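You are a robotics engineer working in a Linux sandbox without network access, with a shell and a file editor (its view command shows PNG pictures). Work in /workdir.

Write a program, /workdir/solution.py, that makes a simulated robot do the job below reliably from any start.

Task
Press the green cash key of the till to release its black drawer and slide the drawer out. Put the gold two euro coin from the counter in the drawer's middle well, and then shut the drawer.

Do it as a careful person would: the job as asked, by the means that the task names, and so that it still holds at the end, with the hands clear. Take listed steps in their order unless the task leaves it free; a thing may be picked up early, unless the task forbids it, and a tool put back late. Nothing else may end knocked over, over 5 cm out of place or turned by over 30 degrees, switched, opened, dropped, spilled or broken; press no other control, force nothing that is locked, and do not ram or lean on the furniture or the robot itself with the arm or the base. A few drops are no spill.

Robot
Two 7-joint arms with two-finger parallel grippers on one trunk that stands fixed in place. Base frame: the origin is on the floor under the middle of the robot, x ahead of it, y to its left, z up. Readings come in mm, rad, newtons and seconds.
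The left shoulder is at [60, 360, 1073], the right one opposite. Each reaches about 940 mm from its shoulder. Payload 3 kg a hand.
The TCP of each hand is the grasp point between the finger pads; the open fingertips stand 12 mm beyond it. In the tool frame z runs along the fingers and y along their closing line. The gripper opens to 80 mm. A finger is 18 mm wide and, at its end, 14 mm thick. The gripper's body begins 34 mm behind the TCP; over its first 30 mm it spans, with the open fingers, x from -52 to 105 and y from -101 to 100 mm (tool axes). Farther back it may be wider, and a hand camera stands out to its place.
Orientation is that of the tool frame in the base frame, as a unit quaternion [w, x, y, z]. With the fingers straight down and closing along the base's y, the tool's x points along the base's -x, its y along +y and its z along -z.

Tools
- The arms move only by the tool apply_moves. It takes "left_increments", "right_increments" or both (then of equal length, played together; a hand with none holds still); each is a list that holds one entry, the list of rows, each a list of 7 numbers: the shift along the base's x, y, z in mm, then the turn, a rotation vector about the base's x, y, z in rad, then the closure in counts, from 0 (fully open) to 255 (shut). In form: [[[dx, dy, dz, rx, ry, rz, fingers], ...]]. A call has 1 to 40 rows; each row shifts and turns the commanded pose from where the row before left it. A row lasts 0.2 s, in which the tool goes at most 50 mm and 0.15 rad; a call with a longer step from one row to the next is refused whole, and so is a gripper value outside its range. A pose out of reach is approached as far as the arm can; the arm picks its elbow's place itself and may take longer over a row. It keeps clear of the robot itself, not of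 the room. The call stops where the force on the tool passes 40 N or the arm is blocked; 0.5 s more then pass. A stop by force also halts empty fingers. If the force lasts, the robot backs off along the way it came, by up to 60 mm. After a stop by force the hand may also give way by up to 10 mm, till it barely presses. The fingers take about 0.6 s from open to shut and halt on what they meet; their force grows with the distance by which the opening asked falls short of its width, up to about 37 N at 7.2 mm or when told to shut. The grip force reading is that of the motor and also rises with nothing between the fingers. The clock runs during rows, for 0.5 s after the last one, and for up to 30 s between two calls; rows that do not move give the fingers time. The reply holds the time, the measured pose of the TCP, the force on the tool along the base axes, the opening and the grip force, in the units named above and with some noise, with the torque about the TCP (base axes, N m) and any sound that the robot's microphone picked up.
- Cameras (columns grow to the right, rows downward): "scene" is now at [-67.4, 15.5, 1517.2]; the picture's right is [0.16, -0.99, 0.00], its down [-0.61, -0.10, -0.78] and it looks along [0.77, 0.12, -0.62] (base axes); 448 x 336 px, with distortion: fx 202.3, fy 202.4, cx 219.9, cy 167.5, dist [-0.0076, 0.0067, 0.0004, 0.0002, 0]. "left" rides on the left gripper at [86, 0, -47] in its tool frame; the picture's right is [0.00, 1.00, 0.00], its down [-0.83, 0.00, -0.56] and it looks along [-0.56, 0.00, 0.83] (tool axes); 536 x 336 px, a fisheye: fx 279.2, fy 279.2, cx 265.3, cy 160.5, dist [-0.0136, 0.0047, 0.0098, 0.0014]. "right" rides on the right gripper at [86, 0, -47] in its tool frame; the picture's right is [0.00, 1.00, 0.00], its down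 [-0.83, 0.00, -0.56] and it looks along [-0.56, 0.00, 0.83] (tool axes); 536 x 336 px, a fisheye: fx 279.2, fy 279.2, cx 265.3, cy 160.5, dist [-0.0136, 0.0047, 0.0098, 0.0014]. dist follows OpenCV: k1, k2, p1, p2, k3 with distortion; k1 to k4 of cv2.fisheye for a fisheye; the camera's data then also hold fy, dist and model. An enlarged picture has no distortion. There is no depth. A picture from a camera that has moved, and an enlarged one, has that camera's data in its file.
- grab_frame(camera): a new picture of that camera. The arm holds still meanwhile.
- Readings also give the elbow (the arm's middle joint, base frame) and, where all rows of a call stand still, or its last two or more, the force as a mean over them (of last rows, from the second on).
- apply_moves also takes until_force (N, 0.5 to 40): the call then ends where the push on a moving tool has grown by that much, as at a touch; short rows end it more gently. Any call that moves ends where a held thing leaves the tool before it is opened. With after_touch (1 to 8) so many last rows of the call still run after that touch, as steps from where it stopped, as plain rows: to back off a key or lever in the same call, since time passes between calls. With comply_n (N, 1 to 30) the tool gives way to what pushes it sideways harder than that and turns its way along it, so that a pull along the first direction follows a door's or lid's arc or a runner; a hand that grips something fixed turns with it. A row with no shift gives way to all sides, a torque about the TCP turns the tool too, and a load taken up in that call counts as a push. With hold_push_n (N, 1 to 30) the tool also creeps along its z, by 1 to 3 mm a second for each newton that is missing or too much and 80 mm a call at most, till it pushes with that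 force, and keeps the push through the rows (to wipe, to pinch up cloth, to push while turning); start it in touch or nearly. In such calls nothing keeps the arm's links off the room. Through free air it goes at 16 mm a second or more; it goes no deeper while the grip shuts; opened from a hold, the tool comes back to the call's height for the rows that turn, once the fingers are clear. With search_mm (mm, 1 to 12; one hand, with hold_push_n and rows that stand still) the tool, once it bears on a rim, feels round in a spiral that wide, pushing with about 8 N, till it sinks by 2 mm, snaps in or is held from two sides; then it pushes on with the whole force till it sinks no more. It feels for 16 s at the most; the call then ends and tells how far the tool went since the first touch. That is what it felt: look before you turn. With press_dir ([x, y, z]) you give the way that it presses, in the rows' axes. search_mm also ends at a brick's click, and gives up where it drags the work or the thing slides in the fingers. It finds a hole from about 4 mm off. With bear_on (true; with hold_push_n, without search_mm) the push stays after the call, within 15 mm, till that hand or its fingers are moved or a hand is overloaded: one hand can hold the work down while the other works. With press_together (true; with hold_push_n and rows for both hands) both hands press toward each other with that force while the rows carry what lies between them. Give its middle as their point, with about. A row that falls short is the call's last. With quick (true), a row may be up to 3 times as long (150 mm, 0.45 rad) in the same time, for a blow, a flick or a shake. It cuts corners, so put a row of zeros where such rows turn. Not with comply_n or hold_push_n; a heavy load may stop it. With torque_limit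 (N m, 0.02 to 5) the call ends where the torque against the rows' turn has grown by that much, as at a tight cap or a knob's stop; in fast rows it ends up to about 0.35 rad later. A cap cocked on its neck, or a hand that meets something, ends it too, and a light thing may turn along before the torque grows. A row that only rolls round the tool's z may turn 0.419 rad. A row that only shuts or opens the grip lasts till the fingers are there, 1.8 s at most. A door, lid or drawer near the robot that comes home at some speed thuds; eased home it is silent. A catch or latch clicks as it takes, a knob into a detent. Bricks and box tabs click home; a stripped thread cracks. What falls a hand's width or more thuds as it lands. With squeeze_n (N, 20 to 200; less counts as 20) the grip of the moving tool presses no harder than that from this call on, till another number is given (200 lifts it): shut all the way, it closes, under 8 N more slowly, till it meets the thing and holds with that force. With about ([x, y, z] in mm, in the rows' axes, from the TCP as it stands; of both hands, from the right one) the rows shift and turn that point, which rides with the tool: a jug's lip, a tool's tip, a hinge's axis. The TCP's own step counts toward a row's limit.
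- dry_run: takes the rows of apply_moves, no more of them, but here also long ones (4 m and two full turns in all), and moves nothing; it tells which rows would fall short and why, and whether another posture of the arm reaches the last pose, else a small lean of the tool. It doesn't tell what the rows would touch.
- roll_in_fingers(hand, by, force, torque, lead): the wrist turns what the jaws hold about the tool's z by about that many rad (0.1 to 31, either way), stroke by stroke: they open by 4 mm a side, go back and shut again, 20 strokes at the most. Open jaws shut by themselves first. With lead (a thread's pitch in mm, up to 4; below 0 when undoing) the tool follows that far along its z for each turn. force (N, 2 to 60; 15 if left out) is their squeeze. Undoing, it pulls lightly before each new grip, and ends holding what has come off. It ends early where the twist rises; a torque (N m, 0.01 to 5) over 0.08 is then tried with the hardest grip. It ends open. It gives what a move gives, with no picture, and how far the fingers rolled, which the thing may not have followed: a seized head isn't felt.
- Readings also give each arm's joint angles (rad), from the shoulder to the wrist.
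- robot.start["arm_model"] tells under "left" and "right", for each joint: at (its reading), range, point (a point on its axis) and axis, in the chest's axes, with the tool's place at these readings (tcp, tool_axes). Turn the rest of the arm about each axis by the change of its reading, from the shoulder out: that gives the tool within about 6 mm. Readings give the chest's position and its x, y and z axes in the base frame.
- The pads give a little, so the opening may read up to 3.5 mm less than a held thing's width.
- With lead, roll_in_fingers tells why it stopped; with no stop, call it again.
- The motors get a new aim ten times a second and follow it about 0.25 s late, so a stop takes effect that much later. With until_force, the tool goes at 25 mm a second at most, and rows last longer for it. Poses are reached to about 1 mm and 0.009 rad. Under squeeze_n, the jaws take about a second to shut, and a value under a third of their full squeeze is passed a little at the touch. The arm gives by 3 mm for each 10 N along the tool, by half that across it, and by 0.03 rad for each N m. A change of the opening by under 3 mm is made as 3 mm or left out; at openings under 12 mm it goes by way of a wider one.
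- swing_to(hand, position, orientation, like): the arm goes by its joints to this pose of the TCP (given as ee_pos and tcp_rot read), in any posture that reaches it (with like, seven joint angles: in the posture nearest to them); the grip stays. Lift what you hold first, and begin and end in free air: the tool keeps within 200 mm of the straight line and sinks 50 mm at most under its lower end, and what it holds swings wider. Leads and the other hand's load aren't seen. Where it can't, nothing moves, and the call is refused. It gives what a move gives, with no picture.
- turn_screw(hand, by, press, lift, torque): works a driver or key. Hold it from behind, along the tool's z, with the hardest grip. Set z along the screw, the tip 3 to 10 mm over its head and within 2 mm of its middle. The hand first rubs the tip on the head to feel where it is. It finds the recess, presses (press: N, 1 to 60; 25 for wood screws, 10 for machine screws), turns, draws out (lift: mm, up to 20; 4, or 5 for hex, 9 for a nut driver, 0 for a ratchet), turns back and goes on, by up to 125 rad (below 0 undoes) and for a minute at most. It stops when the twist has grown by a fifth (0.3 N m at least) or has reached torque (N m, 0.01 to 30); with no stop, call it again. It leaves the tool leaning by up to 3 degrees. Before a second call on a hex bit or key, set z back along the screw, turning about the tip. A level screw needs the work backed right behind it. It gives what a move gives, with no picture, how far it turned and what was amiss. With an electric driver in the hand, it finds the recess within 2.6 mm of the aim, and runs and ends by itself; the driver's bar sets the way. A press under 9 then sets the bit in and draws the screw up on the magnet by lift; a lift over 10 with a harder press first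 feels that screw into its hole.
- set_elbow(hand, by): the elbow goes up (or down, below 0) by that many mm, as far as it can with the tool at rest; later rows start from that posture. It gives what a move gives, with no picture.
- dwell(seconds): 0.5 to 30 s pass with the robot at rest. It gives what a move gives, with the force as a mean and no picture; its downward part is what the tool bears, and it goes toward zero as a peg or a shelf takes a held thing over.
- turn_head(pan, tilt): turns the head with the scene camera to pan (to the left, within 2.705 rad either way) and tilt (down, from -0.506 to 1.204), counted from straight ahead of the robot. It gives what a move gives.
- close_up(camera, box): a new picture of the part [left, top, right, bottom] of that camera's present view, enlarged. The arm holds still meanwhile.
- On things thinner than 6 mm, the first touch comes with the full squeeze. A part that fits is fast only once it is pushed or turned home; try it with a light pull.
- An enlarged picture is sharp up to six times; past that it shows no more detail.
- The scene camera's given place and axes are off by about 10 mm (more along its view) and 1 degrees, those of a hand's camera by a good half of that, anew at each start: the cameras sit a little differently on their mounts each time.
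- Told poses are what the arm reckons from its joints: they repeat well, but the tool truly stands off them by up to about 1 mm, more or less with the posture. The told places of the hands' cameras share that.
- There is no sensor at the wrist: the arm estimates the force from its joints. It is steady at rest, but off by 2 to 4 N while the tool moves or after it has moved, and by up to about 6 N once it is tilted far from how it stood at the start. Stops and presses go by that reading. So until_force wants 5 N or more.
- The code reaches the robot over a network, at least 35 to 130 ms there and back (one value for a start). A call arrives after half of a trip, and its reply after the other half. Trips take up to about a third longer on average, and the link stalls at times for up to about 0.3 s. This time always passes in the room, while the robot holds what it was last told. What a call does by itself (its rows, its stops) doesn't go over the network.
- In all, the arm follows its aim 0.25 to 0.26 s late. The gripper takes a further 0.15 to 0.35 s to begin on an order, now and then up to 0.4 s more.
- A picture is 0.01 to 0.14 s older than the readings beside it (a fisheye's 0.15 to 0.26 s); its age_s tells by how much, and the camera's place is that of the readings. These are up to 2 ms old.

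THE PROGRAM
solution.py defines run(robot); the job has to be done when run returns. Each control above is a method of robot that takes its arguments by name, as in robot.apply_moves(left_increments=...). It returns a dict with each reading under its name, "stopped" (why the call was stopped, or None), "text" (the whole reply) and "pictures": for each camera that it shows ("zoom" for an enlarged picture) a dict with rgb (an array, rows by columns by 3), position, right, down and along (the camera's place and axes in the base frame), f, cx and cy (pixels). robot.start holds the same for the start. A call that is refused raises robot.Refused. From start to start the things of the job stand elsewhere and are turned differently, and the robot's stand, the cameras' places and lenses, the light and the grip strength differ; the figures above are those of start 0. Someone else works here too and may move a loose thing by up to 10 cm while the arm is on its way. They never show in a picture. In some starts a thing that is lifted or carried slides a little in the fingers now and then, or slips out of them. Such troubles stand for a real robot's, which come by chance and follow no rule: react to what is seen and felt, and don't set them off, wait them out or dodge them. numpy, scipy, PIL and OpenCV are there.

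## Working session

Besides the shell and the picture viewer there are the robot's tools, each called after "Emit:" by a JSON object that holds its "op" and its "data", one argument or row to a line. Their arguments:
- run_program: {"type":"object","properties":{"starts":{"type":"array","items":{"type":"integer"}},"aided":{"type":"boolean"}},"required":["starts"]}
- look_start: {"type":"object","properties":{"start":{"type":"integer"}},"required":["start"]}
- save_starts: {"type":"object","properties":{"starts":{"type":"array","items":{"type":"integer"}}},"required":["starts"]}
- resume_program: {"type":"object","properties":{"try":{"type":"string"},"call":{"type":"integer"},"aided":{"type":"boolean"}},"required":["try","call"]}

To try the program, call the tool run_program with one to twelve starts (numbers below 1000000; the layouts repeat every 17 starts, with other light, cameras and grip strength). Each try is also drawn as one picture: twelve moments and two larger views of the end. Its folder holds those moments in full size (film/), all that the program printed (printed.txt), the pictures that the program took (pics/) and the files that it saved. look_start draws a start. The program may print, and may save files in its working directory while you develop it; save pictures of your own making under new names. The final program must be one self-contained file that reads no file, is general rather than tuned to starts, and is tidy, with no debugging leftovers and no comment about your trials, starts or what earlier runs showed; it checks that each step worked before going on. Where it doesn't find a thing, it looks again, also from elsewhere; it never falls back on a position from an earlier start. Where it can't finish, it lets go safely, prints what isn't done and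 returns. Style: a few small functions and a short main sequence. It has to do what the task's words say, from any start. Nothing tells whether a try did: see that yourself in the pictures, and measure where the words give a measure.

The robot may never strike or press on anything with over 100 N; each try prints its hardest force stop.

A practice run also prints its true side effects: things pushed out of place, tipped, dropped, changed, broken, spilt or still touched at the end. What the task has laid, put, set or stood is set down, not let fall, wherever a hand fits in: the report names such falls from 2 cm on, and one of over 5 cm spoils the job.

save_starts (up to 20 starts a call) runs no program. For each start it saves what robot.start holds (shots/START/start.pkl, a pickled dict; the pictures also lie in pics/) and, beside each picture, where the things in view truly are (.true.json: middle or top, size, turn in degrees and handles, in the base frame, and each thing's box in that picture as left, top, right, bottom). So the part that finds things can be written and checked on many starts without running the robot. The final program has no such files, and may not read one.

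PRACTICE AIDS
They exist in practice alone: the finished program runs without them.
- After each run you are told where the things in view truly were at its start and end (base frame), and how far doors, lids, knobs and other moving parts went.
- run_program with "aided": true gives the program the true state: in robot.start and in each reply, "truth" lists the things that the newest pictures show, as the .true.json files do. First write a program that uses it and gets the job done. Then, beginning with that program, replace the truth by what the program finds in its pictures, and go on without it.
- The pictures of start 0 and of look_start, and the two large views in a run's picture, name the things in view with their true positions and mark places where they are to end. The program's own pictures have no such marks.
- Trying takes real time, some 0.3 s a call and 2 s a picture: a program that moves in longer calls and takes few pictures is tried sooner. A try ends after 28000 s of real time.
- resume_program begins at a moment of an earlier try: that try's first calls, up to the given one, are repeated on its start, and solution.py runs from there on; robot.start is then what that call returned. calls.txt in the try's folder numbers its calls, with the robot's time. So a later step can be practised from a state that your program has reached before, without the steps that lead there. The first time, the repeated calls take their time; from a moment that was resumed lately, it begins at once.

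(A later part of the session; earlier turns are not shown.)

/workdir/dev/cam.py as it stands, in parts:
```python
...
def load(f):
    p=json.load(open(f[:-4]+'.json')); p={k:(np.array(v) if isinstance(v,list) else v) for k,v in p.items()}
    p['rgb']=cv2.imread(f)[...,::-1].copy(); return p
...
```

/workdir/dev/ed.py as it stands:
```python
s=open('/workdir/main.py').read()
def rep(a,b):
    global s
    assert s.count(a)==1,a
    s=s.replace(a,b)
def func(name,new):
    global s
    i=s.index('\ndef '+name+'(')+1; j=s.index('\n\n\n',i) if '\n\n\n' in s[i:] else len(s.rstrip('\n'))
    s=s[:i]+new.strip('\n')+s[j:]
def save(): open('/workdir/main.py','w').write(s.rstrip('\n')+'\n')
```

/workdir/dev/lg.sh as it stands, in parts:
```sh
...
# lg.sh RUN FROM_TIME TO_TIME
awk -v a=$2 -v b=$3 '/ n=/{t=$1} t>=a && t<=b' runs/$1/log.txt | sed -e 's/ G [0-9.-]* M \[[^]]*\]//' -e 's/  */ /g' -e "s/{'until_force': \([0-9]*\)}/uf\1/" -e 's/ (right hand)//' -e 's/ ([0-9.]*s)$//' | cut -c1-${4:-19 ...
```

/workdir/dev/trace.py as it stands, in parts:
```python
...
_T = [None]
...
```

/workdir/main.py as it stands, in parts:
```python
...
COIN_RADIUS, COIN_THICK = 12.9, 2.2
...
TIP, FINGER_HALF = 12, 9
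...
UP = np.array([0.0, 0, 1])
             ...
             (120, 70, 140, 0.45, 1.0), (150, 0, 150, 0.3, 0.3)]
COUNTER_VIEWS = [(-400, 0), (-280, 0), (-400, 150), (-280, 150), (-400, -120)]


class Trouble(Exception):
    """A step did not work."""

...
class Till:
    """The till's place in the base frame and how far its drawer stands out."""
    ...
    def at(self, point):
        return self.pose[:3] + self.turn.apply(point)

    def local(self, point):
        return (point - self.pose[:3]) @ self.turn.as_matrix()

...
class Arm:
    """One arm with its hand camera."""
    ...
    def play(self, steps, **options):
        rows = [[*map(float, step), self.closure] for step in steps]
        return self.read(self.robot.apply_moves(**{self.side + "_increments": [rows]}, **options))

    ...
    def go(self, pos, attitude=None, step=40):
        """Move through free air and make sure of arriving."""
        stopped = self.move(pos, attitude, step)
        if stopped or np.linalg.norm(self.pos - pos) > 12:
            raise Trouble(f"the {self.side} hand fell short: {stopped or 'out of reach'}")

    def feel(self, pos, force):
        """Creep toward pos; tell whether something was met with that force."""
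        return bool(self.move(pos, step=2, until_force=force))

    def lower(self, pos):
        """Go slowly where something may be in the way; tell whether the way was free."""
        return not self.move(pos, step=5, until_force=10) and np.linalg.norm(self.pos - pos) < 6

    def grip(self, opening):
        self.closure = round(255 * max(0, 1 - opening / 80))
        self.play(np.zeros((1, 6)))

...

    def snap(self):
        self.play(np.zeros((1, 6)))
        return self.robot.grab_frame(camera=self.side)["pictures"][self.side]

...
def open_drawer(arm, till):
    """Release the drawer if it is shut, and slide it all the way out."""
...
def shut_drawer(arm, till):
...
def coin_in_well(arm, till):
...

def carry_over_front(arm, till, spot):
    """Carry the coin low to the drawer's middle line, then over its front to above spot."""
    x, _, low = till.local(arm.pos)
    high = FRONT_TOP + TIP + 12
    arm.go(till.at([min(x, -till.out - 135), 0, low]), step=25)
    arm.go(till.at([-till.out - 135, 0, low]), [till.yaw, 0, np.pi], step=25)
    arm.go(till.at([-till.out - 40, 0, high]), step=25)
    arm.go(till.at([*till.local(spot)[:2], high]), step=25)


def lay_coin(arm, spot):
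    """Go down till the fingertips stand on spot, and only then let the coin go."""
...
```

Emit:
{"op": "run_program", "data": {
  "starts": [900011,1343,204,220,113]
}}

```text
start 900011: the program ran to its end; ended at 461 s after 345 calls; force stops 0; side effects: none; picture: runs/021_start900011/film.png
truly, at the start (base frame, mm): cash key middle [870.0, -38.0, 994.0], slid to -0.0 (shut 0.0, open 4.0); cash drawer middle [905.0, 75.0, 884.0], slid to 0.0 (shut 0.0, open 220.0); two euro coin middle [364.0, 117.0, 851.0], turned -97.0 degrees; card reader enter key middle [532.0, 313.0, 875.0], slid to -0.0 (shut 0.0, open 2.0); card reader five key middle [564.0, 330.0, 881.0], slid to -0.0 (shut 0.0, open 2.0); card reader cancel key middle [531.0, 346.0, 875.0], slid to -0.0 (shut 0.0, open 2.0); screw cap middle [649.0, 537.0, 1010.0], turned -97.0 degrees; card reader middle [605.0, 331.0, 876.0], turned -89.0 degrees; bank card middle [450.0, 208.0, 850.0], turned -85.0 degrees; desk bell middle [408.0, 364.0, 881.0], turned -97.0 degrees
truly, at the end (base frame, mm): cash key middle [870.0, -38.0, 994.0], slid to -0.0 (shut 0.0, open 4.0); cash drawer middle [905.0, 75.0, 884.0], slid to 0.0 (shut 0.0, open 220.0); two euro coin middle [369.0, 136.0, 851.0], turned 1.0 degrees; dip dish middle [453.0, 57.0, 865.0], turned -97.0 degrees; bank card middle [450.0, 208.0, 850.0], turned -85.0 degrees; desk bell middle [408.0, 364.0, 881.0], turned -97.0 degrees; card reader enter key middle [532.0, 313.0, 875.0], slid to -0.0 (shut 0.0, open 2.0); card reader cancel key middle [531.0, 346.0, 875.0], slid to -0.0 (shut 0.0, open 2.0); card reader five key middle [564.0, 330.0, 881.0], slid to -0.0 (shut 0.0, open 2.0); card reader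 middle [605.0, 331.0, 876.0], turned -89.0 degrees; screw cap middle [649.0, 537.0, 1010.0], turned -97.0 degrees; screw cap middle [679.0, 624.0, 1010.0], turned -97.0 degrees
truly, parts that move: cash key slides from 0 (shut) to 4 (open) mm: -0 at the start, -0 to -0 on the way, -0 at the end; cash drawer slides from 0 (shut) to 220 (open) mm: 0 at the start, 0 to 0 on the way, 0 at the end; card reader enter key slides from 0 (shut) to 2 (open) mm: -0 at the start, -0 to -0 on the way, -0 at the end; card reader five key slides from 0 (shut) to 2 (open) mm: -0 at the start, -0 to -0 on the way, -0 at the end; card reader cancel key slides from 0 (shut) to 2 (open) mm: -0 at the start, -0 to -0 on the way, -0 at the end; card key slides from 0 (shut) to 4 (open) mm: -0 at the start, -0 to -0 on the way, -0 at the end; double zero key slides from 0 (shut) to 4 (open) mm: -0 at the start, -0 to -0 on the way, -0 at the end; three key slides from 0 (shut) to 4 (open) mm: -0 at the start, -0 to -0 on the way, -0 at the end
['0:slipped@1', '1.2:ok', '0:ok', '1.2:ok', '0:ok', '1.2:ok', '0:ok', '1.2:ok', '0:slipped@4', '1.2:ok', '0:ok', '1.2:ok']

start 1343: the program ran to its end; ended at 440 s after 326 calls; force stops 0; side effects: two euro coin was let fall 4 cm into its place; picture: runs/021_start1343/film.png
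truly, at the start (base frame, mm): cash key middle [891.0, -8.0, 994.0], slid to -0.0 (shut 0.0, open 4.0); cash drawer middle [905.0, 109.0, 884.0], slid to 0.0 (shut 0.0, open 220.0); two euro coin middle [366.0, 51.0, 851.0], turned -86.0 degrees; screw cap middle [568.0, 516.0, 1010.0], turned -86.0 degrees; card reader five key middle [523.0, 297.0, 881.0], slid to -0.0 (shut 0.0, open 2.0); card reader enter key middle [494.0, 274.0, 875.0], slid to -0.0 (shut 0.0, open 2.0); card reader middle [563.0, 305.0, 876.0], turned -78.0 degrees; card reader cancel key middle [488.0, 306.0, 875.0], slid to -0.0 (shut 0.0, open 2.0); drum tap middle [910.0, 425.0, 1160.0], turned to 0.0 degrees (shut 0.0, open 90.0); till power switch middle [892.0, 199.0, 992.0], turned to -8.0 degrees (shut 8.0, open -8.0); bank card middle [433.0, 156.0, 850.0], turned -74.0 degrees; desk bell middle [363.0, 301.0, 881.0], turned -86.0 degrees; zero key middle [883.0, 108.0, 994.0], slid to -0.0 (shut 0.0, open 4.0)
truly, at the end (base frame, mm): cash key middle [891.0, -8.0, 994.0], slid to -0.0 (shut 0.0, open 4.0); cash drawer middle [905.0, 109.0, 884.0], slid to 0.0 (shut 0.0, open 220.0); two euro coin middle [430.0, 86.0, 851.0], turned -75.0 degrees; dip dish middle [464.0, 8.0, 865.0], turned -86.0 degrees; bank card middle [433.0, 156.0, 850.0], turned -74.0 degrees; card reader enter key middle [494.0, 274.0, 875.0], slid to -0.0 (shut 0.0, open 2.0); card reader five key middle [523.0, 297.0, 881.0], slid to -0.0 (shut 0.0, open 2.0); card reader cancel key middle [488.0, 306.0, 875.0], slid to -0.0 (shut 0.0, open 2.0); desk bell middle [363.0, 301.0, 881.0], turned -86.0 degrees; card reader middle [563.0, 305.0, 876.0], turned -78.0 degrees; screw cap middle [568.0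, 516.0, 1010.0], turned -86.0 degrees; screw cap middle [581.0, 607.0, 1010.0], turned -86.0 degrees; empty refill bottle middle [568.0, 516.0, 932.0], turned -86.0 degrees; zero key middle [883.0, 108.0, 994.0], slid to -0.0 (shut 0.0, open 4.0)
truly, parts that move: cash key slides from 0 (shut) to 4 (open) mm: -0 at the start, -0 to -0 on the way, -0 at the end; cash drawer slides from 0 (shut) to 220 (open) mm: 0 at the start, 0 to 0 on the way, 0 at the end; card reader five key slides from 0 (shut) to 2 (open) mm: -0 at the start, -0 to -0 on the way, -0 at the end; card reader enter key slides from 0 (shut) to 2 (open) mm: -0 at the start, -0 to -0 on the way, -0 at the end; card reader cancel key slides from 0 (shut) to 2 (open) mm: -0 at the start, -0 to -0 on the way, -0 at the end; drum tap turns from 0 (shut) to 90 (open) degrees: 0 at the start, 0 to 0 on the way, 0 at the end; till power switch turns from 8 (shut) to -8 (open) degrees: -8 at the start, -8 to -8 on the way, -8 at the end; zero key slides from 0 (shut) to 4 (open) mm: -0 at the start, -0 to -0 on the way, -0 at the end
['0:ok', '1.2:ok', '0:slipped@-1', '1.2:ok', '0:ok', '1.2:slipped@3', '0:ok', '1.2:ok', '0:slipped@1', '1.2:ok', '0:ok', '1.2:slipped@2']

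start 204: the program ran to its end; ended at 432 s after 344 calls; force stops 0; side effects: none; picture: runs/021_start204/film.png
truly, at the start (base frame, mm): cash key middle [891.0, -8.0, 994.0], slid to -0.0 (shut 0.0, open 4.0); cash drawer middle [905.0, 110.0, 884.0], slid to 0.0 (shut 0.0, open 220.0); two euro coin middle [366.0, 51.0, 851.0], turned -86.0 degrees; drum tap middle [910.0, 425.0, 1160.0], turned to 0.0 degrees (shut 0.0, open 90.0); screw cap middle [568.0, 516.0, 1010.0], turned -86.0 degrees; card reader middle [563.0, 306.0, 876.0], turned -78.0 degrees; card reader five key middle [523.0, 297.0, 881.0], slid to -0.0 (shut 0.0, open 2.0); till power switch middle [892.0, 199.0, 992.0], turned to -8.0 degrees (shut 8.0, open -8.0); screw cap middle [581.0, 608.0, 1010.0], turned -86.0 degrees; card reader enter key middle [494.0, 274.0, 875.0], slid to -0.0 (shut 0.0, open 2.0); card reader cancel key middle [487.0, 306.0, 875.0], slid to -0.0 (shut 0.0, open 2.0); zero key middle [883.0, 108.0, 994.0], slid to -0.0 (shut 0.0, open 4.0); empty refill bottle middle [568.0, 516.0, 932.0], turned -86.0 degrees; double zero key middle [885.0, 72.0, 994.0], slid to -0.0 (shut 0.0, open 4.0); one key middle [923.0, 111.0, 994.0], slid to -0.0 (shut 0.0, open 4.0)
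truly, at the end (base frame, mm): cash key middle [891.0, -8.0, 994.0], slid to -0.0 (shut 0.0, open 4.0); cash drawer middle [905.0, 110.0, 884.0], slid to 0.0 (shut 0.0, open 220.0); two euro coin middle [366.0, 73.0, 851.0], turned -85.0 degrees; bank card middle [433.0, 156.0, 850.0], turned -74.0 degrees; dip dish middle [464.0, 8.0, 865.0], turned -86.0 degrees; desk bell middle [363.0, 301.0, 881.0], turned -86.0 degrees; card reader enter key middle [494.0, 274.0, 875.0], slid to -0.0 (shut 0.0, open 2.0); card reader cancel key middle [487.0, 306.0, 875.0], slid to -0.0 (shut 0.0, open 2.0); card reader five key middle [523.0, 297.0, 881.0], slid to -0.0 (shut 0.0, open 2.0); card reader middle [563.0, 306.0, 876.0], turned -78.0 degrees; screw cap middle [568.0, 516.0, 1010.0], turned -86.0 degrees; screw cap middle [581.0, 608.0, 1010.0], turned -86.0 degrees; empty refill bottle middle [568.0, 516.0, 932.0], turned -86.0 degrees
truly, parts that move: cash key slides from 0 (shut) to 4 (open) mm: -0 at the start, -0 to -0 on the way, -0 at the end; cash drawer slides from 0 (shut) to 220 (open) mm: 0 at the start, 0 to 0 on the way, 0 at the end; drum tap turns from 0 (shut) to 90 (open) degrees: 0 at the start, 0 to 0 on the way, 0 at the end; card reader five key slides from 0 (shut) to 2 (open) mm: -0 at the start, -0 to -0 on the way, -0 at the end; till power switch turns from 8 (shut) to -8 (open) degrees: -8 at the start, -8 to -8 on the way, -8 at the end; card reader enter key slides from 0 (shut) to 2 (open) mm: -0 at the start, -0 to -0 on the way, -0 at the end; card reader cancel key slides from 0 (shut) to 2 (open) mm: -0 at the start, -0 to -0 on the way, -0 at the end; zero key slides from 0 (shut) to 4 (open) mm: -0 at the start, -0 to -0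 on the way, -0 at the end
['0:is no l@-1', '1.2:ok', '0:ok', '1.2:ok', '0:ok', '1.2:ok', '0:ok', '1.2:ok', '0:ok', '1.2:ok', '0:ok', '1.2:ok']

start 220: the program ran to its end; ended at 432 s after 337 calls; force stops 0; side effects: none; picture: runs/021_start220/film.png
truly, at the start (base frame, mm): cash key middle [920.0, -69.0, 994.0], slid to -0.0 (shut 0.0, open 4.0); cash drawer middle [944.0, 46.0, 884.0], slid to 0.0 (shut 0.0, open 220.0); two euro coin middle [401.0, 32.0, 851.0], turned -91.0 degrees; screw cap middle [641.0, 480.0, 1010.0], turned -91.0 degrees; card reader five key middle [578.0, 265.0, 881.0], slid to -0.0 (shut 0.0, open 2.0); card reader enter key middle [548.0, 244.0, 875.0], slid to -0.0 (shut 0.0, open 2.0); card reader cancel key middle [544.0, 277.0, 875.0], slid to -0.0 (shut 0.0, open 2.0)
truly, at the end (base frame, mm): cash key middle [920.0, -69.0, 994.0], slid to -0.0 (shut 0.0, open 4.0); cash drawer middle [944.0, 46.0, 884.0], slid to 0.0 (shut 0.0, open 220.0); two euro coin middle [407.0, 53.0, 851.0], turned 94.0 degrees; dip dish middle [496.0, -19.0, 865.0], turned -91.0 degrees; bank card middle [477.0, 132.0, 850.0], turned -79.0 degrees; desk bell middle [419.0, 282.0, 881.0], turned -91.0 degrees; card reader enter key middle [548.0, 244.0, 875.0], slid to -0.0 (shut 0.0, open 2.0); card reader cancel key middle [544.0, 277.0, 875.0], slid to -0.0 (shut 0.0, open 2.0); card reader five key middle [578.0, 265.0, 881.0], slid to -0.0 (shut 0.0, open 2.0); card reader middle [619.0, 270.0, 876.0], turned -83.0 degrees; screw cap middle [641.0, 480.0, 1010.0], turned -91.0 degrees; screw cap middle [662.0, 570.0, 1010.0], turned -91.0 degrees
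truly, parts that move: cash key slides from 0 (shut) to 4 (open) mm: -0 at the start, -0 to -0 on the way, -0 at the end; cash drawer slides from 0 (shut) to 220 (open) mm: 0 at the start, 0 to 0 on the way, 0 at the end; card reader five key slides from 0 (shut) to 2 (open) mm: -0 at the start, -0 to -0 on the way, -0 at the end; card reader enter key slides from 0 (shut) to 2 (open) mm: -0 at the start, -0 to -0 on the way, -0 at the end; card reader cancel key slides from 0 (shut) to 2 (open) mm: -0 at the start, -0 to -0 on the way, -0 at the end; double zero key slides from 0 (shut) to 4 (open) mm: -0 at the start, -0 to -0 on the way, -0 at the end; card key slides from 0 (shut) to 4 (open) mm: -0 at the start, -0 to -0 on the way, -0 at the end; three key slides from 0 (shut) to 4 (open) mm: -0 at the start, -0 to -0 on the way, -0 at the end
['0:ok', '1.2:slipped@6', '0:ok', '1.2:ok', '0:ok', '1.2:slipped@6', '0:ok', '1.2:slipped@1', '0:slipped@2', '1.2:ok', '0:slipped@5', '1.2:ok']

start 113: the program ran to its end; ended at 462 s after 360 calls; force stops 0; side effects: none; picture: runs/021_start113/film.png
truly, at the start (base frame, mm): cash key middle [917.0, -17.0, 994.0], slid to -0.0 (shut 0.0, open 4.0); cash drawer middle [927.0, 101.0, 884.0], slid to 0.0 (shut 0.0, open 220.0); two euro coin middle [390.0, 25.0, 851.0], turned -84.0 degrees; screw cap middle [577.0, 497.0, 1010.0], turned -84.0 degrees; drum tap middle [922.0, 416.0, 1160.0], turned to 0.0 degrees (shut 0.0, open 90.0); screw cap middle [588.0, 589.0, 1010.0], turned -84.0 degrees; card reader five key middle [539.0, 276.0, 881.0], slid to -0.0 (shut 0.0, open 2.0)
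truly, at the end (base frame, mm): cash key middle [917.0, -17.0, 994.0], slid to -0.0 (shut 0.0, open 4.0); cash drawer middle [927.0, 101.0, 884.0], slid to 0.0 (shut 0.0, open 220.0); two euro coin middle [389.0, 45.0, 851.0], turned -81.0 degrees; dip dish middle [489.0, -15.0, 865.0], turned -84.0 degrees; bank card middle [454.0, 132.0, 850.0], turned -72.0 degrees; desk bell middle [379.0, 275.0, 881.0], turned -84.0 degrees; card reader enter key middle [512.0, 252.0, 875.0], slid to -0.0 (shut 0.0, open 2.0); card reader cancel key middle [504.0, 284.0, 875.0], slid to -0.0 (shut 0.0, open 2.0); card reader five key middle [539.0, 276.0, 881.0], slid to -0.0 (shut 0.0, open 2.0); card reader middle [579.0, 286.0, 876.0], turned -76.0 degrees; screw cap middle [577.0, 497.0, 1010.0], turned -84.0 degrees; screw cap middle [588.0, 589.0, 1010.0], turned -84.0 degrees; empty refill bottle middle [577.0, 497.0, 932.0], turned -84.0 degrees
truly, parts that move: cash key slides from 0 (shut) to 4 (open) mm: -0 at the start, -0 to -0 on the way, -0 at the end; cash drawer slides from 0 (shut) to 220 (open) mm: 0 at the start, 0 to 0 on the way, 0 at the end; drum tap turns from 0 (shut) to 90 (open) degrees: 0 at the start, 0 to 0 on the way, 0 at the end; card reader five key slides from 0 (shut) to 2 (open) mm: -0 at the start, -0 to -0 on the way, -0 at the end; double zero key slides from 0 (shut) to 4 (open) mm: -0 at the start, -0 to -0 on the way, -0 at the end; card key slides from 0 (shut) to 4 (open) mm: -0 at the start, -0 to -0 on the way, -0 at the end; zero key slides from 0 (shut) to 4 (open) mm: -0 at the start, -0 to -0 on the way, -0 at the end; three key slides from 0 (shut) to 4 (open) mm: -0 at the start, -0 to -0 on the way, -0 at the end
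['0:ok', '1.2:ok', '0:ok', '1.2:ok', '0:ok', '1.2:ok', '0:ok', '1.2:ok', '0:ok', '1.2:ok', '0:ok', '1.2:ok']
```

```bash
cd /workdir && grep -h "fit_till" runs/019_start900011/log.txt | tail -1; python - <<'EOF'
import pickle,re
d=pickle.load(open('/workdir/runs/019_start900011/d29.pkl','rb'))
l=[x for x in open('/workdir/runs/019_start900011/log.txt') if 'fit_till' in x][-1]
mount=re.search(r'\) (\[[^]]*\])',l).group(1)
open('/workdir/dev/reopen.py','w').write(f'''

def run(robot):
    arm = Arm(robot, "right"); till = Till({d['till'].tolist()}); _T[0] = till
    arm.mount = np.array({mount}); arm.attitude = np.array([till.yaw, 0.55, np.pi])
    def show(tag):
        r = robot.grab_frame(camera="right"); t = r.get("truth")
        print(tag, None if t is None else len(t), str([x for x in (t or []) if "coin" in str(x) or "drawer" in str(x)])[:1100])
    show("shut")
    open_drawer(arm, till)
    print(coin_in_well(arm, till))
    show("open")
    shut_drawer(arm, till)
    show("shut again")
''')
EOF
cat main.py dev/trace.py dev/reopen.py > solution.py
```

```text
= fit_till Till(key=[868.2 -37.7 996. ] tab=[774.3  90.  918. ] yaw=-0.1159) [-3.576, 10.005, 2.511, 0.002, 0.0, -0.005] 0.54 (0.0s)
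```

Emit:
{"op": "resume_program", "data": {
  "try": "019_start900011",
  "call": 206,
  "aided": true
}}

```text
start 900011: the program ran to its end; ended at 367 s after 46 calls; force stops 0; side effects: coin tipped; picture: runs/022_start900011/film.png
truly, at the start (base frame, mm): cash key middle [870.0, -38.0, 994.0], slid to -0.0 (shut 0.0, open 4.0); cash drawer middle [905.0, 75.0, 884.0], slid to 0.0 (shut 0.0, open 220.0); two euro coin middle [364.0, 117.0, 851.0], turned -97.0 degrees; card reader enter key middle [532.0, 313.0, 875.0], slid to -0.0 (shut 0.0, open 2.0); card reader five key middle [564.0, 330.0, 881.0], slid to -0.0 (shut 0.0, open 2.0); card reader cancel key middle [531.0, 346.0, 875.0], slid to -0.0 (shut 0.0, open 2.0); screw cap middle [649.0, 537.0, 1010.0], turned -97.0 degrees; card reader middle [605.0, 331.0, 876.0], turned -89.0 degrees; bank card middle [450.0, 208.0, 850.0], turned -85.0 degrees; desk bell middle [408.0, 364.0, 881.0], turned -97.0 degrees
truly, at the end (base frame, mm): cash key middle [870.0, -38.0, 994.0], slid to -0.0 (shut 0.0, open 4.0); cash drawer middle [905.0, 75.0, 884.0], slid to -0.0 (shut 0.0, open 220.0); zero key middle [883.0, 78.0, 994.0], slid to -0.0 (shut 0.0, open 4.0); double zero key middle [879.0, 42.0, 994.0], slid to -0.0 (shut 0.0, open 4.0); till power switch middle [909.0, 165.0, 992.0], turned to -8.0 degrees (shut 8.0, open -8.0); one key middle [923.0, 73.0, 994.0], slid to -0.0 (shut 0.0, open 4.0); two key middle [919.0, 37.0, 994.0], slid to -0.0 (shut 0.0, open 4.0); three key middle [915.0, 2.0, 994.0], slid to -0.0 (shut 0.0, open 4.0); four key middle [963.0, 69.0, 994.0], slid to -0.0 (shut 0.0, open 4.0); five key middle [959.0, 33.0, 994.0], slid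 to -0.0 (shut 0.0, open 4.0); card key middle [910.0, -42.0, 994.0], slid to -0.0 (shut 0.0, open 4.0); six key middle [954.0, -3.0, 994.0], slid to -0.0 (shut 0.0, open 4.0); plus key middle [949.0, -47.0, 994.0], slid to -0.0 (shut 0.0, open 4.0); seven key middle [1002.0, 64.0, 994.0], slid to -0.0 (shut 0.0, open 4.0); eight key middle [998.0, 28.0, 994.0], slid to -0.0 (shut 0.0, open 4.0); nine key middle [994.0, -8.0, 994.0], slid to -0.0 (shut 0.0, open 4.0)
truly, parts that move: cash key slides from 0 (shut) to 4 (open) mm: -0 at the start, -0 to 3.9 on the way, -0 at the end; cash drawer slides from 0 (shut) to 220 (open) mm: 0 at the start, 0 to 215.6 on the way, -0 at the end; card reader enter key slides from 0 (shut) to 2 (open) mm: -0 at the start, -0 to -0 on the way, -0 at the end; card reader five key slides from 0 (shut) to 2 (open) mm: -0 at the start, -0 to -0 on the way, -0 at the end; card reader cancel key slides from 0 (shut) to 2 (open) mm: -0 at the start, -0 to -0 on the way, -0 at the end; zero key slides from 0 (shut) to 4 (open) mm: -0 at the start, -0 to -0 on the way, -0 at the end; double zero key slides from 0 (shut) to 4 (open) mm: -0 at the start, -0 to -0 on the way, -0 at the end; till power switch turns from 8 (shut) to -8 (open) degrees: -8 at the start, -8 to -8 on the way, -8 at the end
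shut 16 [{'name': 'cash drawer', 'centre': [905.0, 75.0, 884.0], 'handles': [[776.0, 90.0, 916.0]], 'moves': 'slides', 'axis': [-0.99, 0.11, 0.0], 'now': -0.0, 'shut_open': [0.0, 220.0]}]
True
open 16 [{'name': 'cash drawer', 'centre': [691.0, 100.0, 884.0], 'handles': [[562.0, 115.0, 916.0]], 'moves': 'slides', 'axis': [-0.99, 0.11, 0.0], 'now': 215.6, 'shut_open': [0.0, 220.0]}, {'name': 'two euro coin', 'centre': [657.0, 103.0, 865.0], 'size': [26.0, 26.0, 2.0], 'yaw': 160.0, 'tilt': 180, 'foot_top_z': [864.0, 866.0]}, {'name': 'middle coin well', 'top': [635.0, 106.0, 864.0], 'size': [92.0, 92.0], 'yaw': -97.0}, {'name': 'two cent coin', 'centre': [678.0, 187.0, 865.0], 'size': [19.0, 19.0, 2.0], 'yaw': -97.0, 'tilt': 0, 'foot_top_z': [864.0, 866.0]}, {'name': 'twenty cent coin', 'centre': [638.0, 5.0, 865.0], 'size': [22.0, 22.0, 2.0], 'yaw': -100.0, 'tilt': 0, 'foot_top_z': [864.0, 866.0]}, {'name': 'one euro coin', 'centre': [647.0, 226.0, 865.0], 'size': [23.0, 23.0, 2.0], 'yaw': -97.0, 'tilt': 0, 'foot_top_z': [864.0, 866.0]}]
shut again 16 [{'name': 'cash drawer', 'centre': [905.0, 75.0, 884.0], 'handles': [[776.0, 90.0, 916.0]], 'moves': 'slides', 'axis': [-0.99, 0.11, 0.0], 'now': -0.0, 'shut_open': [0.0, 220.0]}]
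```

```bash
cd /workdir && PYTHONPATH=dev python - <<'EOF'
from ed import *
rep('''COUNTER_VIEWS = [(-400, 0), (-280, 0), (-400, 150), (-280, 150), (-400, -120)]
''','''COUNTER_VIEWS = [(-400, 0), (-280, 0), (-400, 150), (-280, 150), (-400, -120)]

# The hand's way over the drawer's front, as (x from that front, z).
ARC = [(-135, 50), (-104, 73), (-72, 97), (-40, 119), (-3, 120), (34, 119), (56, 97), (70, 70)]
''')
rep('''    def feel(self, pos, force):''','''    def follow(self, points):
        """Pass through closely spaced points in one movement."""
        shifts = np.diff([self.pos, *points], axis=0)
        stopped = self.play(np.pad(shifts, ((0, 0), (0, 3))))
        if stopped:
            self.pause()
            raise Trouble(f"the {self.side} hand fell short: {stopped}")

    def pause(self):
        self.play(np.zeros((1, 6)))

    def feel(self, pos, force):''')
rep('''1 - opening / 80))
        self.play(np.zeros((1, 6)))''','''1 - opening / 80))
        self.pause()''')
rep('''    def snap(self):
        self.play(np.zeros((1, 6)))''','''    def snap(self):
        self.pause()''')
func('carry_over_front','''def carry_over_front(arm, till):
    """Carry the coin low to the drawer's middle line, then closely over its front."""
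    first, *rest = (till.at([x - till.out, 0, z]) for x, z in ARC)
    x, _, z = np.minimum(till.local(arm.pos), till.local(first))
    arm.go(till.at([x, 0, z]), step=25)
    arm.go(first, [till.yaw, 0, np.pi], step=25)
    arm.follow(rest)
''')
rep('carry_over_front(arm, till, spot)','carry_over_front(arm, till)')
save()
EOF
sed -n '/^def carry_over_front/,/^def make_room/p' main.py; cat main.py dev/trace.py > solution.py
```

```text
def carry_over_front(arm, till):
    """Carry the coin low to the drawer's middle line, then closely over its front."""
    first, *rest = (till.at([x - till.out, 0, z]) for x, z in ARC)
    x, _, z = np.minimum(till.local(arm.pos), till.local(first))
    arm.go(till.at([x, 0, z]), step=25)
    arm.go(first, [till.yaw, 0, np.pi], step=25)
    arm.follow(rest)


def lay_coin(arm, spot):
    """Go down till the fingertips stand on spot, and only then let the coin go."""
    arm.go(spot + 50 * UP, step=20)
    if arm.lower(spot + (TIP + 8) * UP):
        for force in (6, 10):
            arm.feel(spot + (TIP - 8) * UP, force)
            if arm.pos[2] - spot[2] < TIP + 4:
                arm.has_coin = False
                return arm.grip(36)
    raise Trouble("the coin cannot be set down")


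def make_room(arm, till):
```

Emit:
{"op": "run_program", "data": {
  "starts": [900011,220,1343,121,214]
}}

```text
start 900011: the program ran to its end; ended at 137 s after 89 calls; force stops 0; side effects: none; picture: runs/023_start900011/film.png
truly, at the start (base frame, mm): cash key middle [870.0, -38.0, 994.0], slid to -0.0 (shut 0.0, open 4.0); cash drawer middle [905.0, 75.0, 884.0], slid to 0.0 (shut 0.0, open 220.0); two euro coin middle [364.0, 117.0, 851.0], turned -97.0 degrees; card reader enter key middle [532.0, 313.0, 875.0], slid to -0.0 (shut 0.0, open 2.0); card reader five key middle [564.0, 330.0, 881.0], slid to -0.0 (shut 0.0, open 2.0); card reader cancel key middle [531.0, 346.0, 875.0], slid to -0.0 (shut 0.0, open 2.0); screw cap middle [649.0, 537.0, 1010.0], turned -97.0 degrees; card reader middle [605.0, 331.0, 876.0], turned -89.0 degrees; bank card middle [450.0, 208.0, 850.0], turned -85.0 degrees; desk bell middle [408.0, 364.0, 881.0], turned -97.0 degrees
truly, at the end (base frame, mm): cash key middle [870.0, -38.0, 994.0], slid to -0.0 (shut 0.0, open 4.0); cash drawer middle [905.0, 75.0, 884.0], slid to -0.0 (shut 0.0, open 220.0); two euro coin middle [872.0, 79.0, 865.0], turned -95.0 degrees; zero key middle [883.0, 78.0, 994.0], slid to -0.0 (shut 0.0, open 4.0); double zero key middle [879.0, 42.0, 994.0], slid to -0.0 (shut 0.0, open 4.0); till power switch middle [909.0, 165.0, 992.0], turned to -8.0 degrees (shut 8.0, open -8.0); one key middle [923.0, 73.0, 994.0], slid to -0.0 (shut 0.0, open 4.0); two key middle [919.0, 37.0, 994.0], slid to -0.0 (shut 0.0, open 4.0); three key middle [915.0, 2.0, 994.0], slid to -0.0 (shut 0.0, open 4.0); four key middle [963.0, 69.0, 994.0], slid to -0.0 (shut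 0.0, open 4.0); card key middle [910.0, -42.0, 994.0], slid to -0.0 (shut 0.0, open 4.0); five key middle [959.0, 33.0, 994.0], slid to -0.0 (shut 0.0, open 4.0); six key middle [954.0, -3.0, 994.0], slid to -0.0 (shut 0.0, open 4.0); plus key middle [949.0, -47.0, 994.0], slid to -0.0 (shut 0.0, open 4.0); seven key middle [1002.0, 64.0, 994.0], slid to -0.0 (shut 0.0, open 4.0); eight key middle [998.0, 28.0, 994.0], slid to -0.0 (shut 0.0, open 4.0)
truly, parts that move: cash key slides from 0 (shut) to 4 (open) mm: -0 at the start, -0 to 3.8 on the way, -0 at the end; cash drawer slides from 0 (shut) to 220 (open) mm: 0 at the start, 0 to 216.1 on the way, -0 at the end; card reader enter key slides from 0 (shut) to 2 (open) mm: -0 at the start, -0 to -0 on the way, -0 at the end; card reader five key slides from 0 (shut) to 2 (open) mm: -0 at the start, -0 to -0 on the way, -0 at the end; card reader cancel key slides from 0 (shut) to 2 (open) mm: -0 at the start, -0 to -0 on the way, -0 at the end; card key slides from 0 (shut) to 4 (open) mm: -0 at the start, -0 to -0 on the way, -0 at the end; double zero key slides from 0 (shut) to 4 (open) mm: -0 at the start, -0 to -0 on the way, -0 at the end; three key slides from 0 (shut) to 4 (open) mm: -0 at the start, -0 to -0 on the way, -0 at the end
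Done: the coin lies in the middle well and the drawer is shut.

start 220: the program ran to its end; ended at 131 s after 89 calls; force stops 0; side effects: none; picture: runs/023_start220/film.png
truly, at the start (base frame, mm): cash key middle [920.0, -69.0, 994.0], slid to -0.0 (shut 0.0, open 4.0); cash drawer middle [944.0, 46.0, 884.0], slid to 0.0 (shut 0.0, open 220.0); two euro coin middle [401.0, 32.0, 851.0], turned -91.0 degrees; screw cap middle [641.0, 480.0, 1010.0], turned -91.0 degrees; card reader five key middle [578.0, 265.0, 881.0], slid to -0.0 (shut 0.0, open 2.0); card reader enter key middle [548.0, 244.0, 875.0], slid to -0.0 (shut 0.0, open 2.0); card reader cancel key middle [544.0, 277.0, 875.0], slid to -0.0 (shut 0.0, open 2.0)
truly, at the end (base frame, mm): cash key middle [920.0, -69.0, 994.0], slid to -0.0 (shut 0.0, open 4.0); cash drawer middle [944.0, 46.0, 884.0], slid to -0.0 (shut 0.0, open 220.0); two euro coin middle [904.0, 47.0, 865.0], turned -88.0 degrees; zero key middle [922.0, 47.0, 994.0], slid to -0.0 (shut 0.0, open 4.0); double zero key middle [921.0, 11.0, 994.0], slid to -0.0 (shut 0.0, open 4.0); till power switch middle [938.0, 136.0, 992.0], turned to -8.0 degrees (shut 8.0, open -8.0); one key middle [962.0, 46.0, 994.0], slid to -0.0 (shut 0.0, open 4.0); two key middle [961.0, 10.0, 994.0], slid to -0.0 (shut 0.0, open 4.0); three key middle [961.0, -26.0, 994.0], slid to -0.0 (shut 0.0, open 4.0); four key middle [1002.0, 46.0, 994.0], slid to -0.0 (shut 0.0, open 4.0); card key middle [960.0, -70.0, 994.0], slid to -0.0 (shut 0.0, open 4.0); five key middle [1001.0, 10.0, 994.0], slid to -0.0 (shut 0.0, open 4.0); six key middle [1001.0, -26.0, 994.0], slid to -0.0 (shut 0.0, open 4.0); plus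 key middle [1000.0, -70.0, 994.0], slid to -0.0 (shut 0.0, open 4.0); seven key middle [1042.0, 45.0, 994.0], slid to -0.0 (shut 0.0, open 4.0); eight key middle [1041.0, 9.0, 994.0], slid to -0.0 (shut 0.0, open 4.0)
truly, parts that move: cash key slides from 0 (shut) to 4 (open) mm: -0 at the start, -0 to 3.7 on the way, -0 at the end; cash drawer slides from 0 (shut) to 220 (open) mm: 0 at the start, 0 to 215.6 on the way, -0 at the end; card reader five key slides from 0 (shut) to 2 (open) mm: -0 at the start, -0 to -0 on the way, -0 at the end; card reader enter key slides from 0 (shut) to 2 (open) mm: -0 at the start, -0 to -0 on the way, -0 at the end; card reader cancel key slides from 0 (shut) to 2 (open) mm: -0 at the start, -0 to -0 on the way, -0 at the end; double zero key slides from 0 (shut) to 4 (open) mm: -0 at the start, -0 to -0 on the way, -0 at the end; card key slides from 0 (shut) to 4 (open) mm: -0 at the start, -0 to -0 on the way, -0 at the end; three key slides from 0 (shut) to 4 (open) mm: -0 at the start, -0 to -0 on the way, -0 at the end
Done: the coin lies in the middle well and the drawer is shut.

start 1343: the program ran to its end; ended at 130 s after 87 calls; force stops 0; side effects: none; picture: runs/023_start1343/film.png
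truly, at the start (base frame, mm): cash key middle [891.0, -8.0, 994.0], slid to -0.0 (shut 0.0, open 4.0); cash drawer middle [905.0, 109.0, 884.0], slid to 0.0 (shut 0.0, open 220.0); two euro coin middle [366.0, 51.0, 851.0], turned -86.0 degrees; screw cap middle [568.0, 516.0, 1010.0], turned -86.0 degrees; card reader five key middle [523.0, 297.0, 881.0], slid to -0.0 (shut 0.0, open 2.0); card reader enter key middle [494.0, 274.0, 875.0], slid to -0.0 (shut 0.0, open 2.0); card reader middle [563.0, 305.0, 876.0], turned -78.0 degrees; card reader cancel key middle [488.0, 306.0, 875.0], slid to -0.0 (shut 0.0, open 2.0); drum tap middle [910.0, 425.0, 1160.0], turned to 0.0 degrees (shut 0.0, open 90.0); till power switch middle [892.0, 199.0, 992.0], turned to -8.0 degrees (shut 8.0, open -8.0); bank card middle [433.0, 156.0, 850.0], turned -74.0 degrees; desk bell middle [363.0, 301.0, 881.0], turned -86.0 degrees; zero key middle [883.0, 108.0, 994.0], slid to -0.0 (shut 0.0, open 4.0)
truly, at the end (base frame, mm): cash key middle [891.0, -8.0, 994.0], slid to -0.0 (shut 0.0, open 4.0); cash drawer middle [905.0, 109.0, 884.0], slid to -0.0 (shut 0.0, open 220.0); two euro coin middle [867.0, 109.0, 865.0], turned -87.0 degrees; zero key middle [883.0, 108.0, 994.0], slid to -0.0 (shut 0.0, open 4.0); double zero key middle [885.0, 72.0, 994.0], slid to -0.0 (shut 0.0, open 4.0); till power switch middle [892.0, 199.0, 992.0], turned to -8.0 degrees (shut 8.0, open -8.0); one key middle [923.0, 111.0, 994.0], slid to -0.0 (shut 0.0, open 4.0); two key middle [925.0, 75.0, 994.0], slid to -0.0 (shut 0.0, open 4.0); three key middle [928.0, 39.0, 994.0], slid to -0.0 (shut 0.0, open 4.0); four key middle [963.0, 113.0, 994.0], slid to -0.0 (shut 0.0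, open 4.0); card key middle [931.0, -5.0, 994.0], slid to -0.0 (shut 0.0, open 4.0); five key middle [965.0, 78.0, 994.0], slid to -0.0 (shut 0.0, open 4.0); six key middle [968.0, 42.0, 994.0], slid to -0.0 (shut 0.0, open 4.0); plus key middle [971.0, -2.0, 994.0], slid to -0.0 (shut 0.0, open 4.0); seven key middle [1003.0, 116.0, 994.0], slid to -0.0 (shut 0.0, open 4.0); eight key middle [1005.0, 80.0, 994.0], slid to -0.0 (shut 0.0, open 4.0)
truly, parts that move: cash key slides from 0 (shut) to 4 (open) mm: -0 at the start, -0 to 3.7 on the way, -0 at the end; cash drawer slides from 0 (shut) to 220 (open) mm: 0 at the start, 0 to 213.1 on the way, -0 at the end; card reader five key slides from 0 (shut) to 2 (open) mm: -0 at the start, -0 to -0 on the way, -0 at the end; card reader enter key slides from 0 (shut) to 2 (open) mm: -0 at the start, -0 to -0 on the way, -0 at the end; card reader cancel key slides from 0 (shut) to 2 (open) mm: -0 at the start, -0 to -0 on the way, -0 at the end; drum tap turns from 0 (shut) to 90 (open) degrees: 0 at the start, 0 to 0 on the way, 0 at the end; till power switch turns from 8 (shut) to -8 (open) degrees: -8 at the start, -8 to -8 on the way, -8 at the end; zero key slides from 0 (shut) to 4 (open) mm: -0 at the start, -0 to -0 on the way, -0 at the end
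Looking again: the coin slipped out of the fingers.
Done: the coin lies in the middle well and the drawer is shut.

start 121: the program ran to its end; ended at 134 s after 89 calls; force stops 0; side effects: none; picture: runs/023_start121/film.png
truly, at the start (base frame, mm): cash key middle [839.0, -62.0, 994.0], slid to -0.0 (shut 0.0, open 4.0); cash drawer middle [862.0, 54.0, 884.0], slid to 0.0 (shut 0.0, open 220.0); two euro coin middle [320.0, 43.0, 851.0], turned -91.0 degrees; screw cap middle [562.0, 489.0, 1010.0], turned -91.0 degrees
truly, at the end (base frame, mm): cash key middle [839.0, -62.0, 994.0], slid to -0.0 (shut 0.0, open 4.0); cash drawer middle [862.0, 54.0, 884.0], slid to -0.0 (shut 0.0, open 220.0); two euro coin middle [823.0, 56.0, 865.0], turned -78.0 degrees; zero key middle [840.0, 54.0, 994.0], slid to -0.0 (shut 0.0, open 4.0); double zero key middle [840.0, 18.0, 994.0], slid to -0.0 (shut 0.0, open 4.0); till power switch middle [857.0, 144.0, 992.0], turned to -8.0 degrees (shut 8.0, open -8.0); one key middle [880.0, 54.0, 994.0], slid to -0.0 (shut 0.0, open 4.0); two key middle [880.0, 18.0, 994.0], slid to -0.0 (shut 0.0, open 4.0); three key middle [879.0, -18.0, 994.0], slid to -0.0 (shut 0.0, open 4.0); four key middle [920.0, 53.0, 994.0], slid to -0.0 (shut 0.0, open 4.0); card key middle [879.0, -62.0, 994.0], slid to -0.0 (shut 0.0, open 4.0); five key middle [920.0, 17.0, 994.0], slid to -0.0 (shut 0.0, open 4.0); six key middle [919.0, -19.0, 994.0], slid to -0.0 (shut 0.0, open 4.0); plus key middle [919.0, -63.0, 994.0], slid to -0.0 (shut 0.0, open 4.0); screw cap middle [562.0, 489.0, 1010.0], turned -91.0 degrees; seven key middle [960.0, 52.0, 994.0], slid to -0.0 (shut 0.0, open 4.0)
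truly, parts that move: cash key slides from 0 (shut) to 4 (open) mm: -0 at the start, -0 to 3.7 on the way, -0 at the end; cash drawer slides from 0 (shut) to 220 (open) mm: 0 at the start, 0 to 212.1 on the way, -0 at the end; double zero key slides from 0 (shut) to 4 (open) mm: -0 at the start, -0 to -0 on the way, -0 at the end; card key slides from 0 (shut) to 4 (open) mm: -0 at the start, -0 to -0 on the way, -0 at the end; three key slides from 0 (shut) to 4 (open) mm: -0 at the start, -0 to -0 on the way, -0 at the end; zero key slides from 0 (shut) to 4 (open) mm: -0 at the start, -0 to -0 on the way, -0 at the end; two key slides from 0 (shut) to 4 (open) mm: -0 at the start, -0 to -0 on the way, -0 at the end; plus key slides from 0 (shut) to 4 (open) mm: -0 at the start, -0 to -0 on the way, -0 at the end
Done: the coin lies in the middle well and the drawer is shut.

start 214: the program ran to its end; ended at 131 s after 89 calls; force stops 0; side effects: none; picture: runs/023_start214/film.png
truly, at the start (base frame, mm): cash key middle [897.0, -187.0, 994.0], slid to -0.0 (shut 0.0, open 4.0); cash drawer middle [932.0, -74.0, 884.0], slid to 0.0 (shut 0.0, open 220.0); two euro coin middle [391.0, -36.0, 851.0], turned -96.0 degrees; card reader enter key middle [557.0, 161.0, 875.0], slid to -0.0 (shut 0.0, open 2.0); card reader five key middle [589.0, 178.0, 881.0], slid to -0.0 (shut 0.0, open 2.0); card reader cancel key middle [556.0, 194.0, 875.0], slid to -0.0 (shut 0.0, open 2.0); screw cap middle [672.0, 387.0, 1010.0], turned -96.0 degrees; bank card middle [476.0, 56.0, 850.0], turned -84.0 degrees; desk bell middle [432.0, 211.0, 881.0], turned -96.0 degrees; card reader middle [630.0, 180.0, 876.0], turned -88.0 degrees
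truly, at the end (base frame, mm): cash key middle [897.0, -187.0, 994.0], slid to -0.0 (shut 0.0, open 4.0); cash drawer middle [932.0, -74.0, 884.0], slid to -0.0 (shut 0.0, open 220.0); two euro coin middle [893.0, -69.0, 865.0], turned -98.0 degrees; zero key middle [910.0, -71.0, 994.0], slid to -0.0 (shut 0.0, open 4.0); double zero key middle [906.0, -107.0, 994.0], slid to -0.0 (shut 0.0, open 4.0); till power switch middle [935.0, 16.0, 992.0], turned to -8.0 degrees (shut 8.0, open -8.0); one key middle [950.0, -76.0, 994.0], slid to -0.0 (shut 0.0, open 4.0); two key middle [946.0, -111.0, 994.0], slid to -0.0 (shut 0.0, open 4.0); three key middle [942.0, -147.0, 994.0], slid to -0.0 (shut 0.0, open 4.0); four key middle [989.0, -80.0, 994.0], slid to -0.0 (shut 0.0, open 4.0); card key middle [937.0, -191.0, 994.0], slid to -0.0 (shut 0.0, open 4.0); five key middle [986.0, -116.0, 994.0], slid to -0.0 (shut 0.0, open 4.0); six key middle [982.0, -151.0, 994.0], slid to -0.0 (shut 0.0, open 4.0); plus key middle [977.0, -195.0, 994.0], slid to -0.0 (shut 0.0, open 4.0); seven key middle [1029.0, -84.0, 994.0], slid to -0.0 (shut 0.0, open 4.0); eight key middle [1025.0, -120.0, 994.0], slid to -0.0 (shut 0.0, open 4.0)
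truly, parts that move: cash key slides from 0 (shut) to 4 (open) mm: -0 at the start, -0 to 3.9 on the way, -0 at the end; cash drawer slides from 0 (shut) to 220 (open) mm: 0 at the start, 0 to 213.8 on the way, -0 at the end; card reader enter key slides from 0 (shut) to 2 (open) mm: -0 at the start, -0 to -0 on the way, -0 at the end; card reader five key slides from 0 (shut) to 2 (open) mm: -0 at the start, -0 to -0 on the way, -0 at the end; card reader cancel key slides from 0 (shut) to 2 (open) mm: -0 at the start, -0 to -0 on the way, -0 at the end; double zero key slides from 0 (shut) to 4 (open) mm: -0 at the start, -0 to -0 on the way, -0 at the end; card key slides from 0 (shut) to 4 (open) mm: -0 at the start, -0 to -0 on the way, -0 at the end; three key slides from 0 (shut) to 4 (open) mm: -0 at the start, -0 to -0 on the way, -0 at the end
Done: the coin lies in the middle well and the drawer is shut.
```

```bash
cd /workdir && for s in 900011 220 1343 121 214; do echo == $s $(grep "drawer_out" runs/023_start$s/log.txt | sed -n 2p); awk '/> carry_over/{p=1} /> coin_in_well/{p=0} p' runs/023_start$s/log.txt | grep " n=" | sed -n 3,6p | sed -e 's/ G [0-9.-]* M \[[^]]*\].*//' -e 's/  */ /g' -e 's/ (right hand)//' -e "s/{'until_force': \([0-9]*\)}/uf\1/" | cut -c1-120; done
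```

```text
== 900011 = drawer_out 214.00 (0.0s)
 104.8 r n=7 [-143.2 0.3 70.3] w 24.0 F [0.7, -0.3, 0.4] 
 105.6 r n=1 [-144.9 -0. 63.9] w 24.0 F [0.3, -0.2, -0.1] 
 107.4 r n=6 [-144.2 0.2 33.8] w 24.0 F [2.6, -0.5, -0.2] uf10 
 109.5 r n=8 [-143.5 0.6 26.1] w 24.0 F [1.4, -1.4, 0.4] uf6 stopped in row 7: touch
== 220 = drawer_out 214.00 (0.0s)
 100.6 r n=7 [-143.2 -0.1 70.7] w 23.8 F [0.8, 1.0, -2.0] 
 101.4 r n=1 [-144.5 0.3 64.1] w 23.8 F [2.1, 2.6, 0.7] 
 103.4 r n=7 [-143.7 0.3 34. ] w 23.8 F [1.7, 2.1, -1.2] uf10 
 105.1 r n=8 [-143.9 0.3 26.4] w 23.8 F [1.7, 1.4, 2.0] uf6 stopped in row 6: touch
== 1343 = drawer_out 212.00 (0.0s)
 103.2 r n=7 [-141.7 0.7 70.4] w 23.7 F [-1.1, -1.1, 0.9] 
 104.1 r n=1 [-141.9 -1.2 63.9] w 23.7 F [1.1, 0.8, 0.8] 
 105.5 r n=6 [-142.2 0.2 40.7] w 0.0 F [-1.4, -0.9, 1.4] uf10 stopped in row 5: the held thing left the tool
 107.2 r n=5 [-141.7 -0.5 133.7] w 0.0 F [0.2, 1.6, 1.1] 
== 121 = drawer_out 212.00 (0.0s)
 102.1 r n=7 [-141.3 -0. 70.7] w 24.0 F [0.0, -0.2, -1.2] 
 102.9 r n=1 [-142.6 -0. 63.7] w 24.0 F [-0.6, -1.7, -0.6] 
 104.9 r n=6 [-142.3 0.7 33.7] w 24.0 F [-0.9, -0.1, -0.2] uf10 
 107.0 r n=8 [-141. -0.2 26.3] w 24.0 F [-1.1, -1.8, 0.1] uf6 stopped in row 8: touch
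== 214 = drawer_out 212.00 (0.0s)
 99.8 r n=7 [-141.7 -0. 70.5] w 24.4 F [-1.8, -0.7, -1.3] 
 100.5 r n=1 [-142.5 0.1 63.6] w 24.4 F [-1.6, -0.2, 1.0] 
 102.3 r n=6 [-141.5 0.3 34.4] w 24.4 F [-2.0, -0.2, 2.1] uf10 
 104.4 r n=9 [-142. 0.4 26. ] w 24.4 F [-1.7, 0.8, 2.1] uf6 stopped in row 8: touch
```

```bash
cd /workdir && PYTHONPATH=dev python - <<'EOF'
from ed import *
func('lay_coin','''def lay_coin(arm, spot):
    """Go down till the fingertips, or a coin that has tilted in them, stand on spot; only then let go."""
    arm.go(spot + 50 * UP, step=20)
    arm.lower(spot + (TIP + 8) * UP)
    for force, gap in ((6, 4), (10, COIN_RADIUS + 2)):
        arm.feel(spot + (TIP - 8) * UP, force)
        if arm.pos[2] - spot[2] < TIP + gap:
            arm.has_coin = False
            return arm.grip(36)
    raise Trouble("the coin cannot be set down")
''')
save()
EOF
cp main.py dev/main_v5.py; cp main.py solution.py; python -c "import solution"; rm -rf __pycache__; grep -c "_log\|pickle\|truth" solution.py; md5sum solution.py
```

```text
0
3f5dfef17f15741ad2be387103c98e8e  solution.py
```

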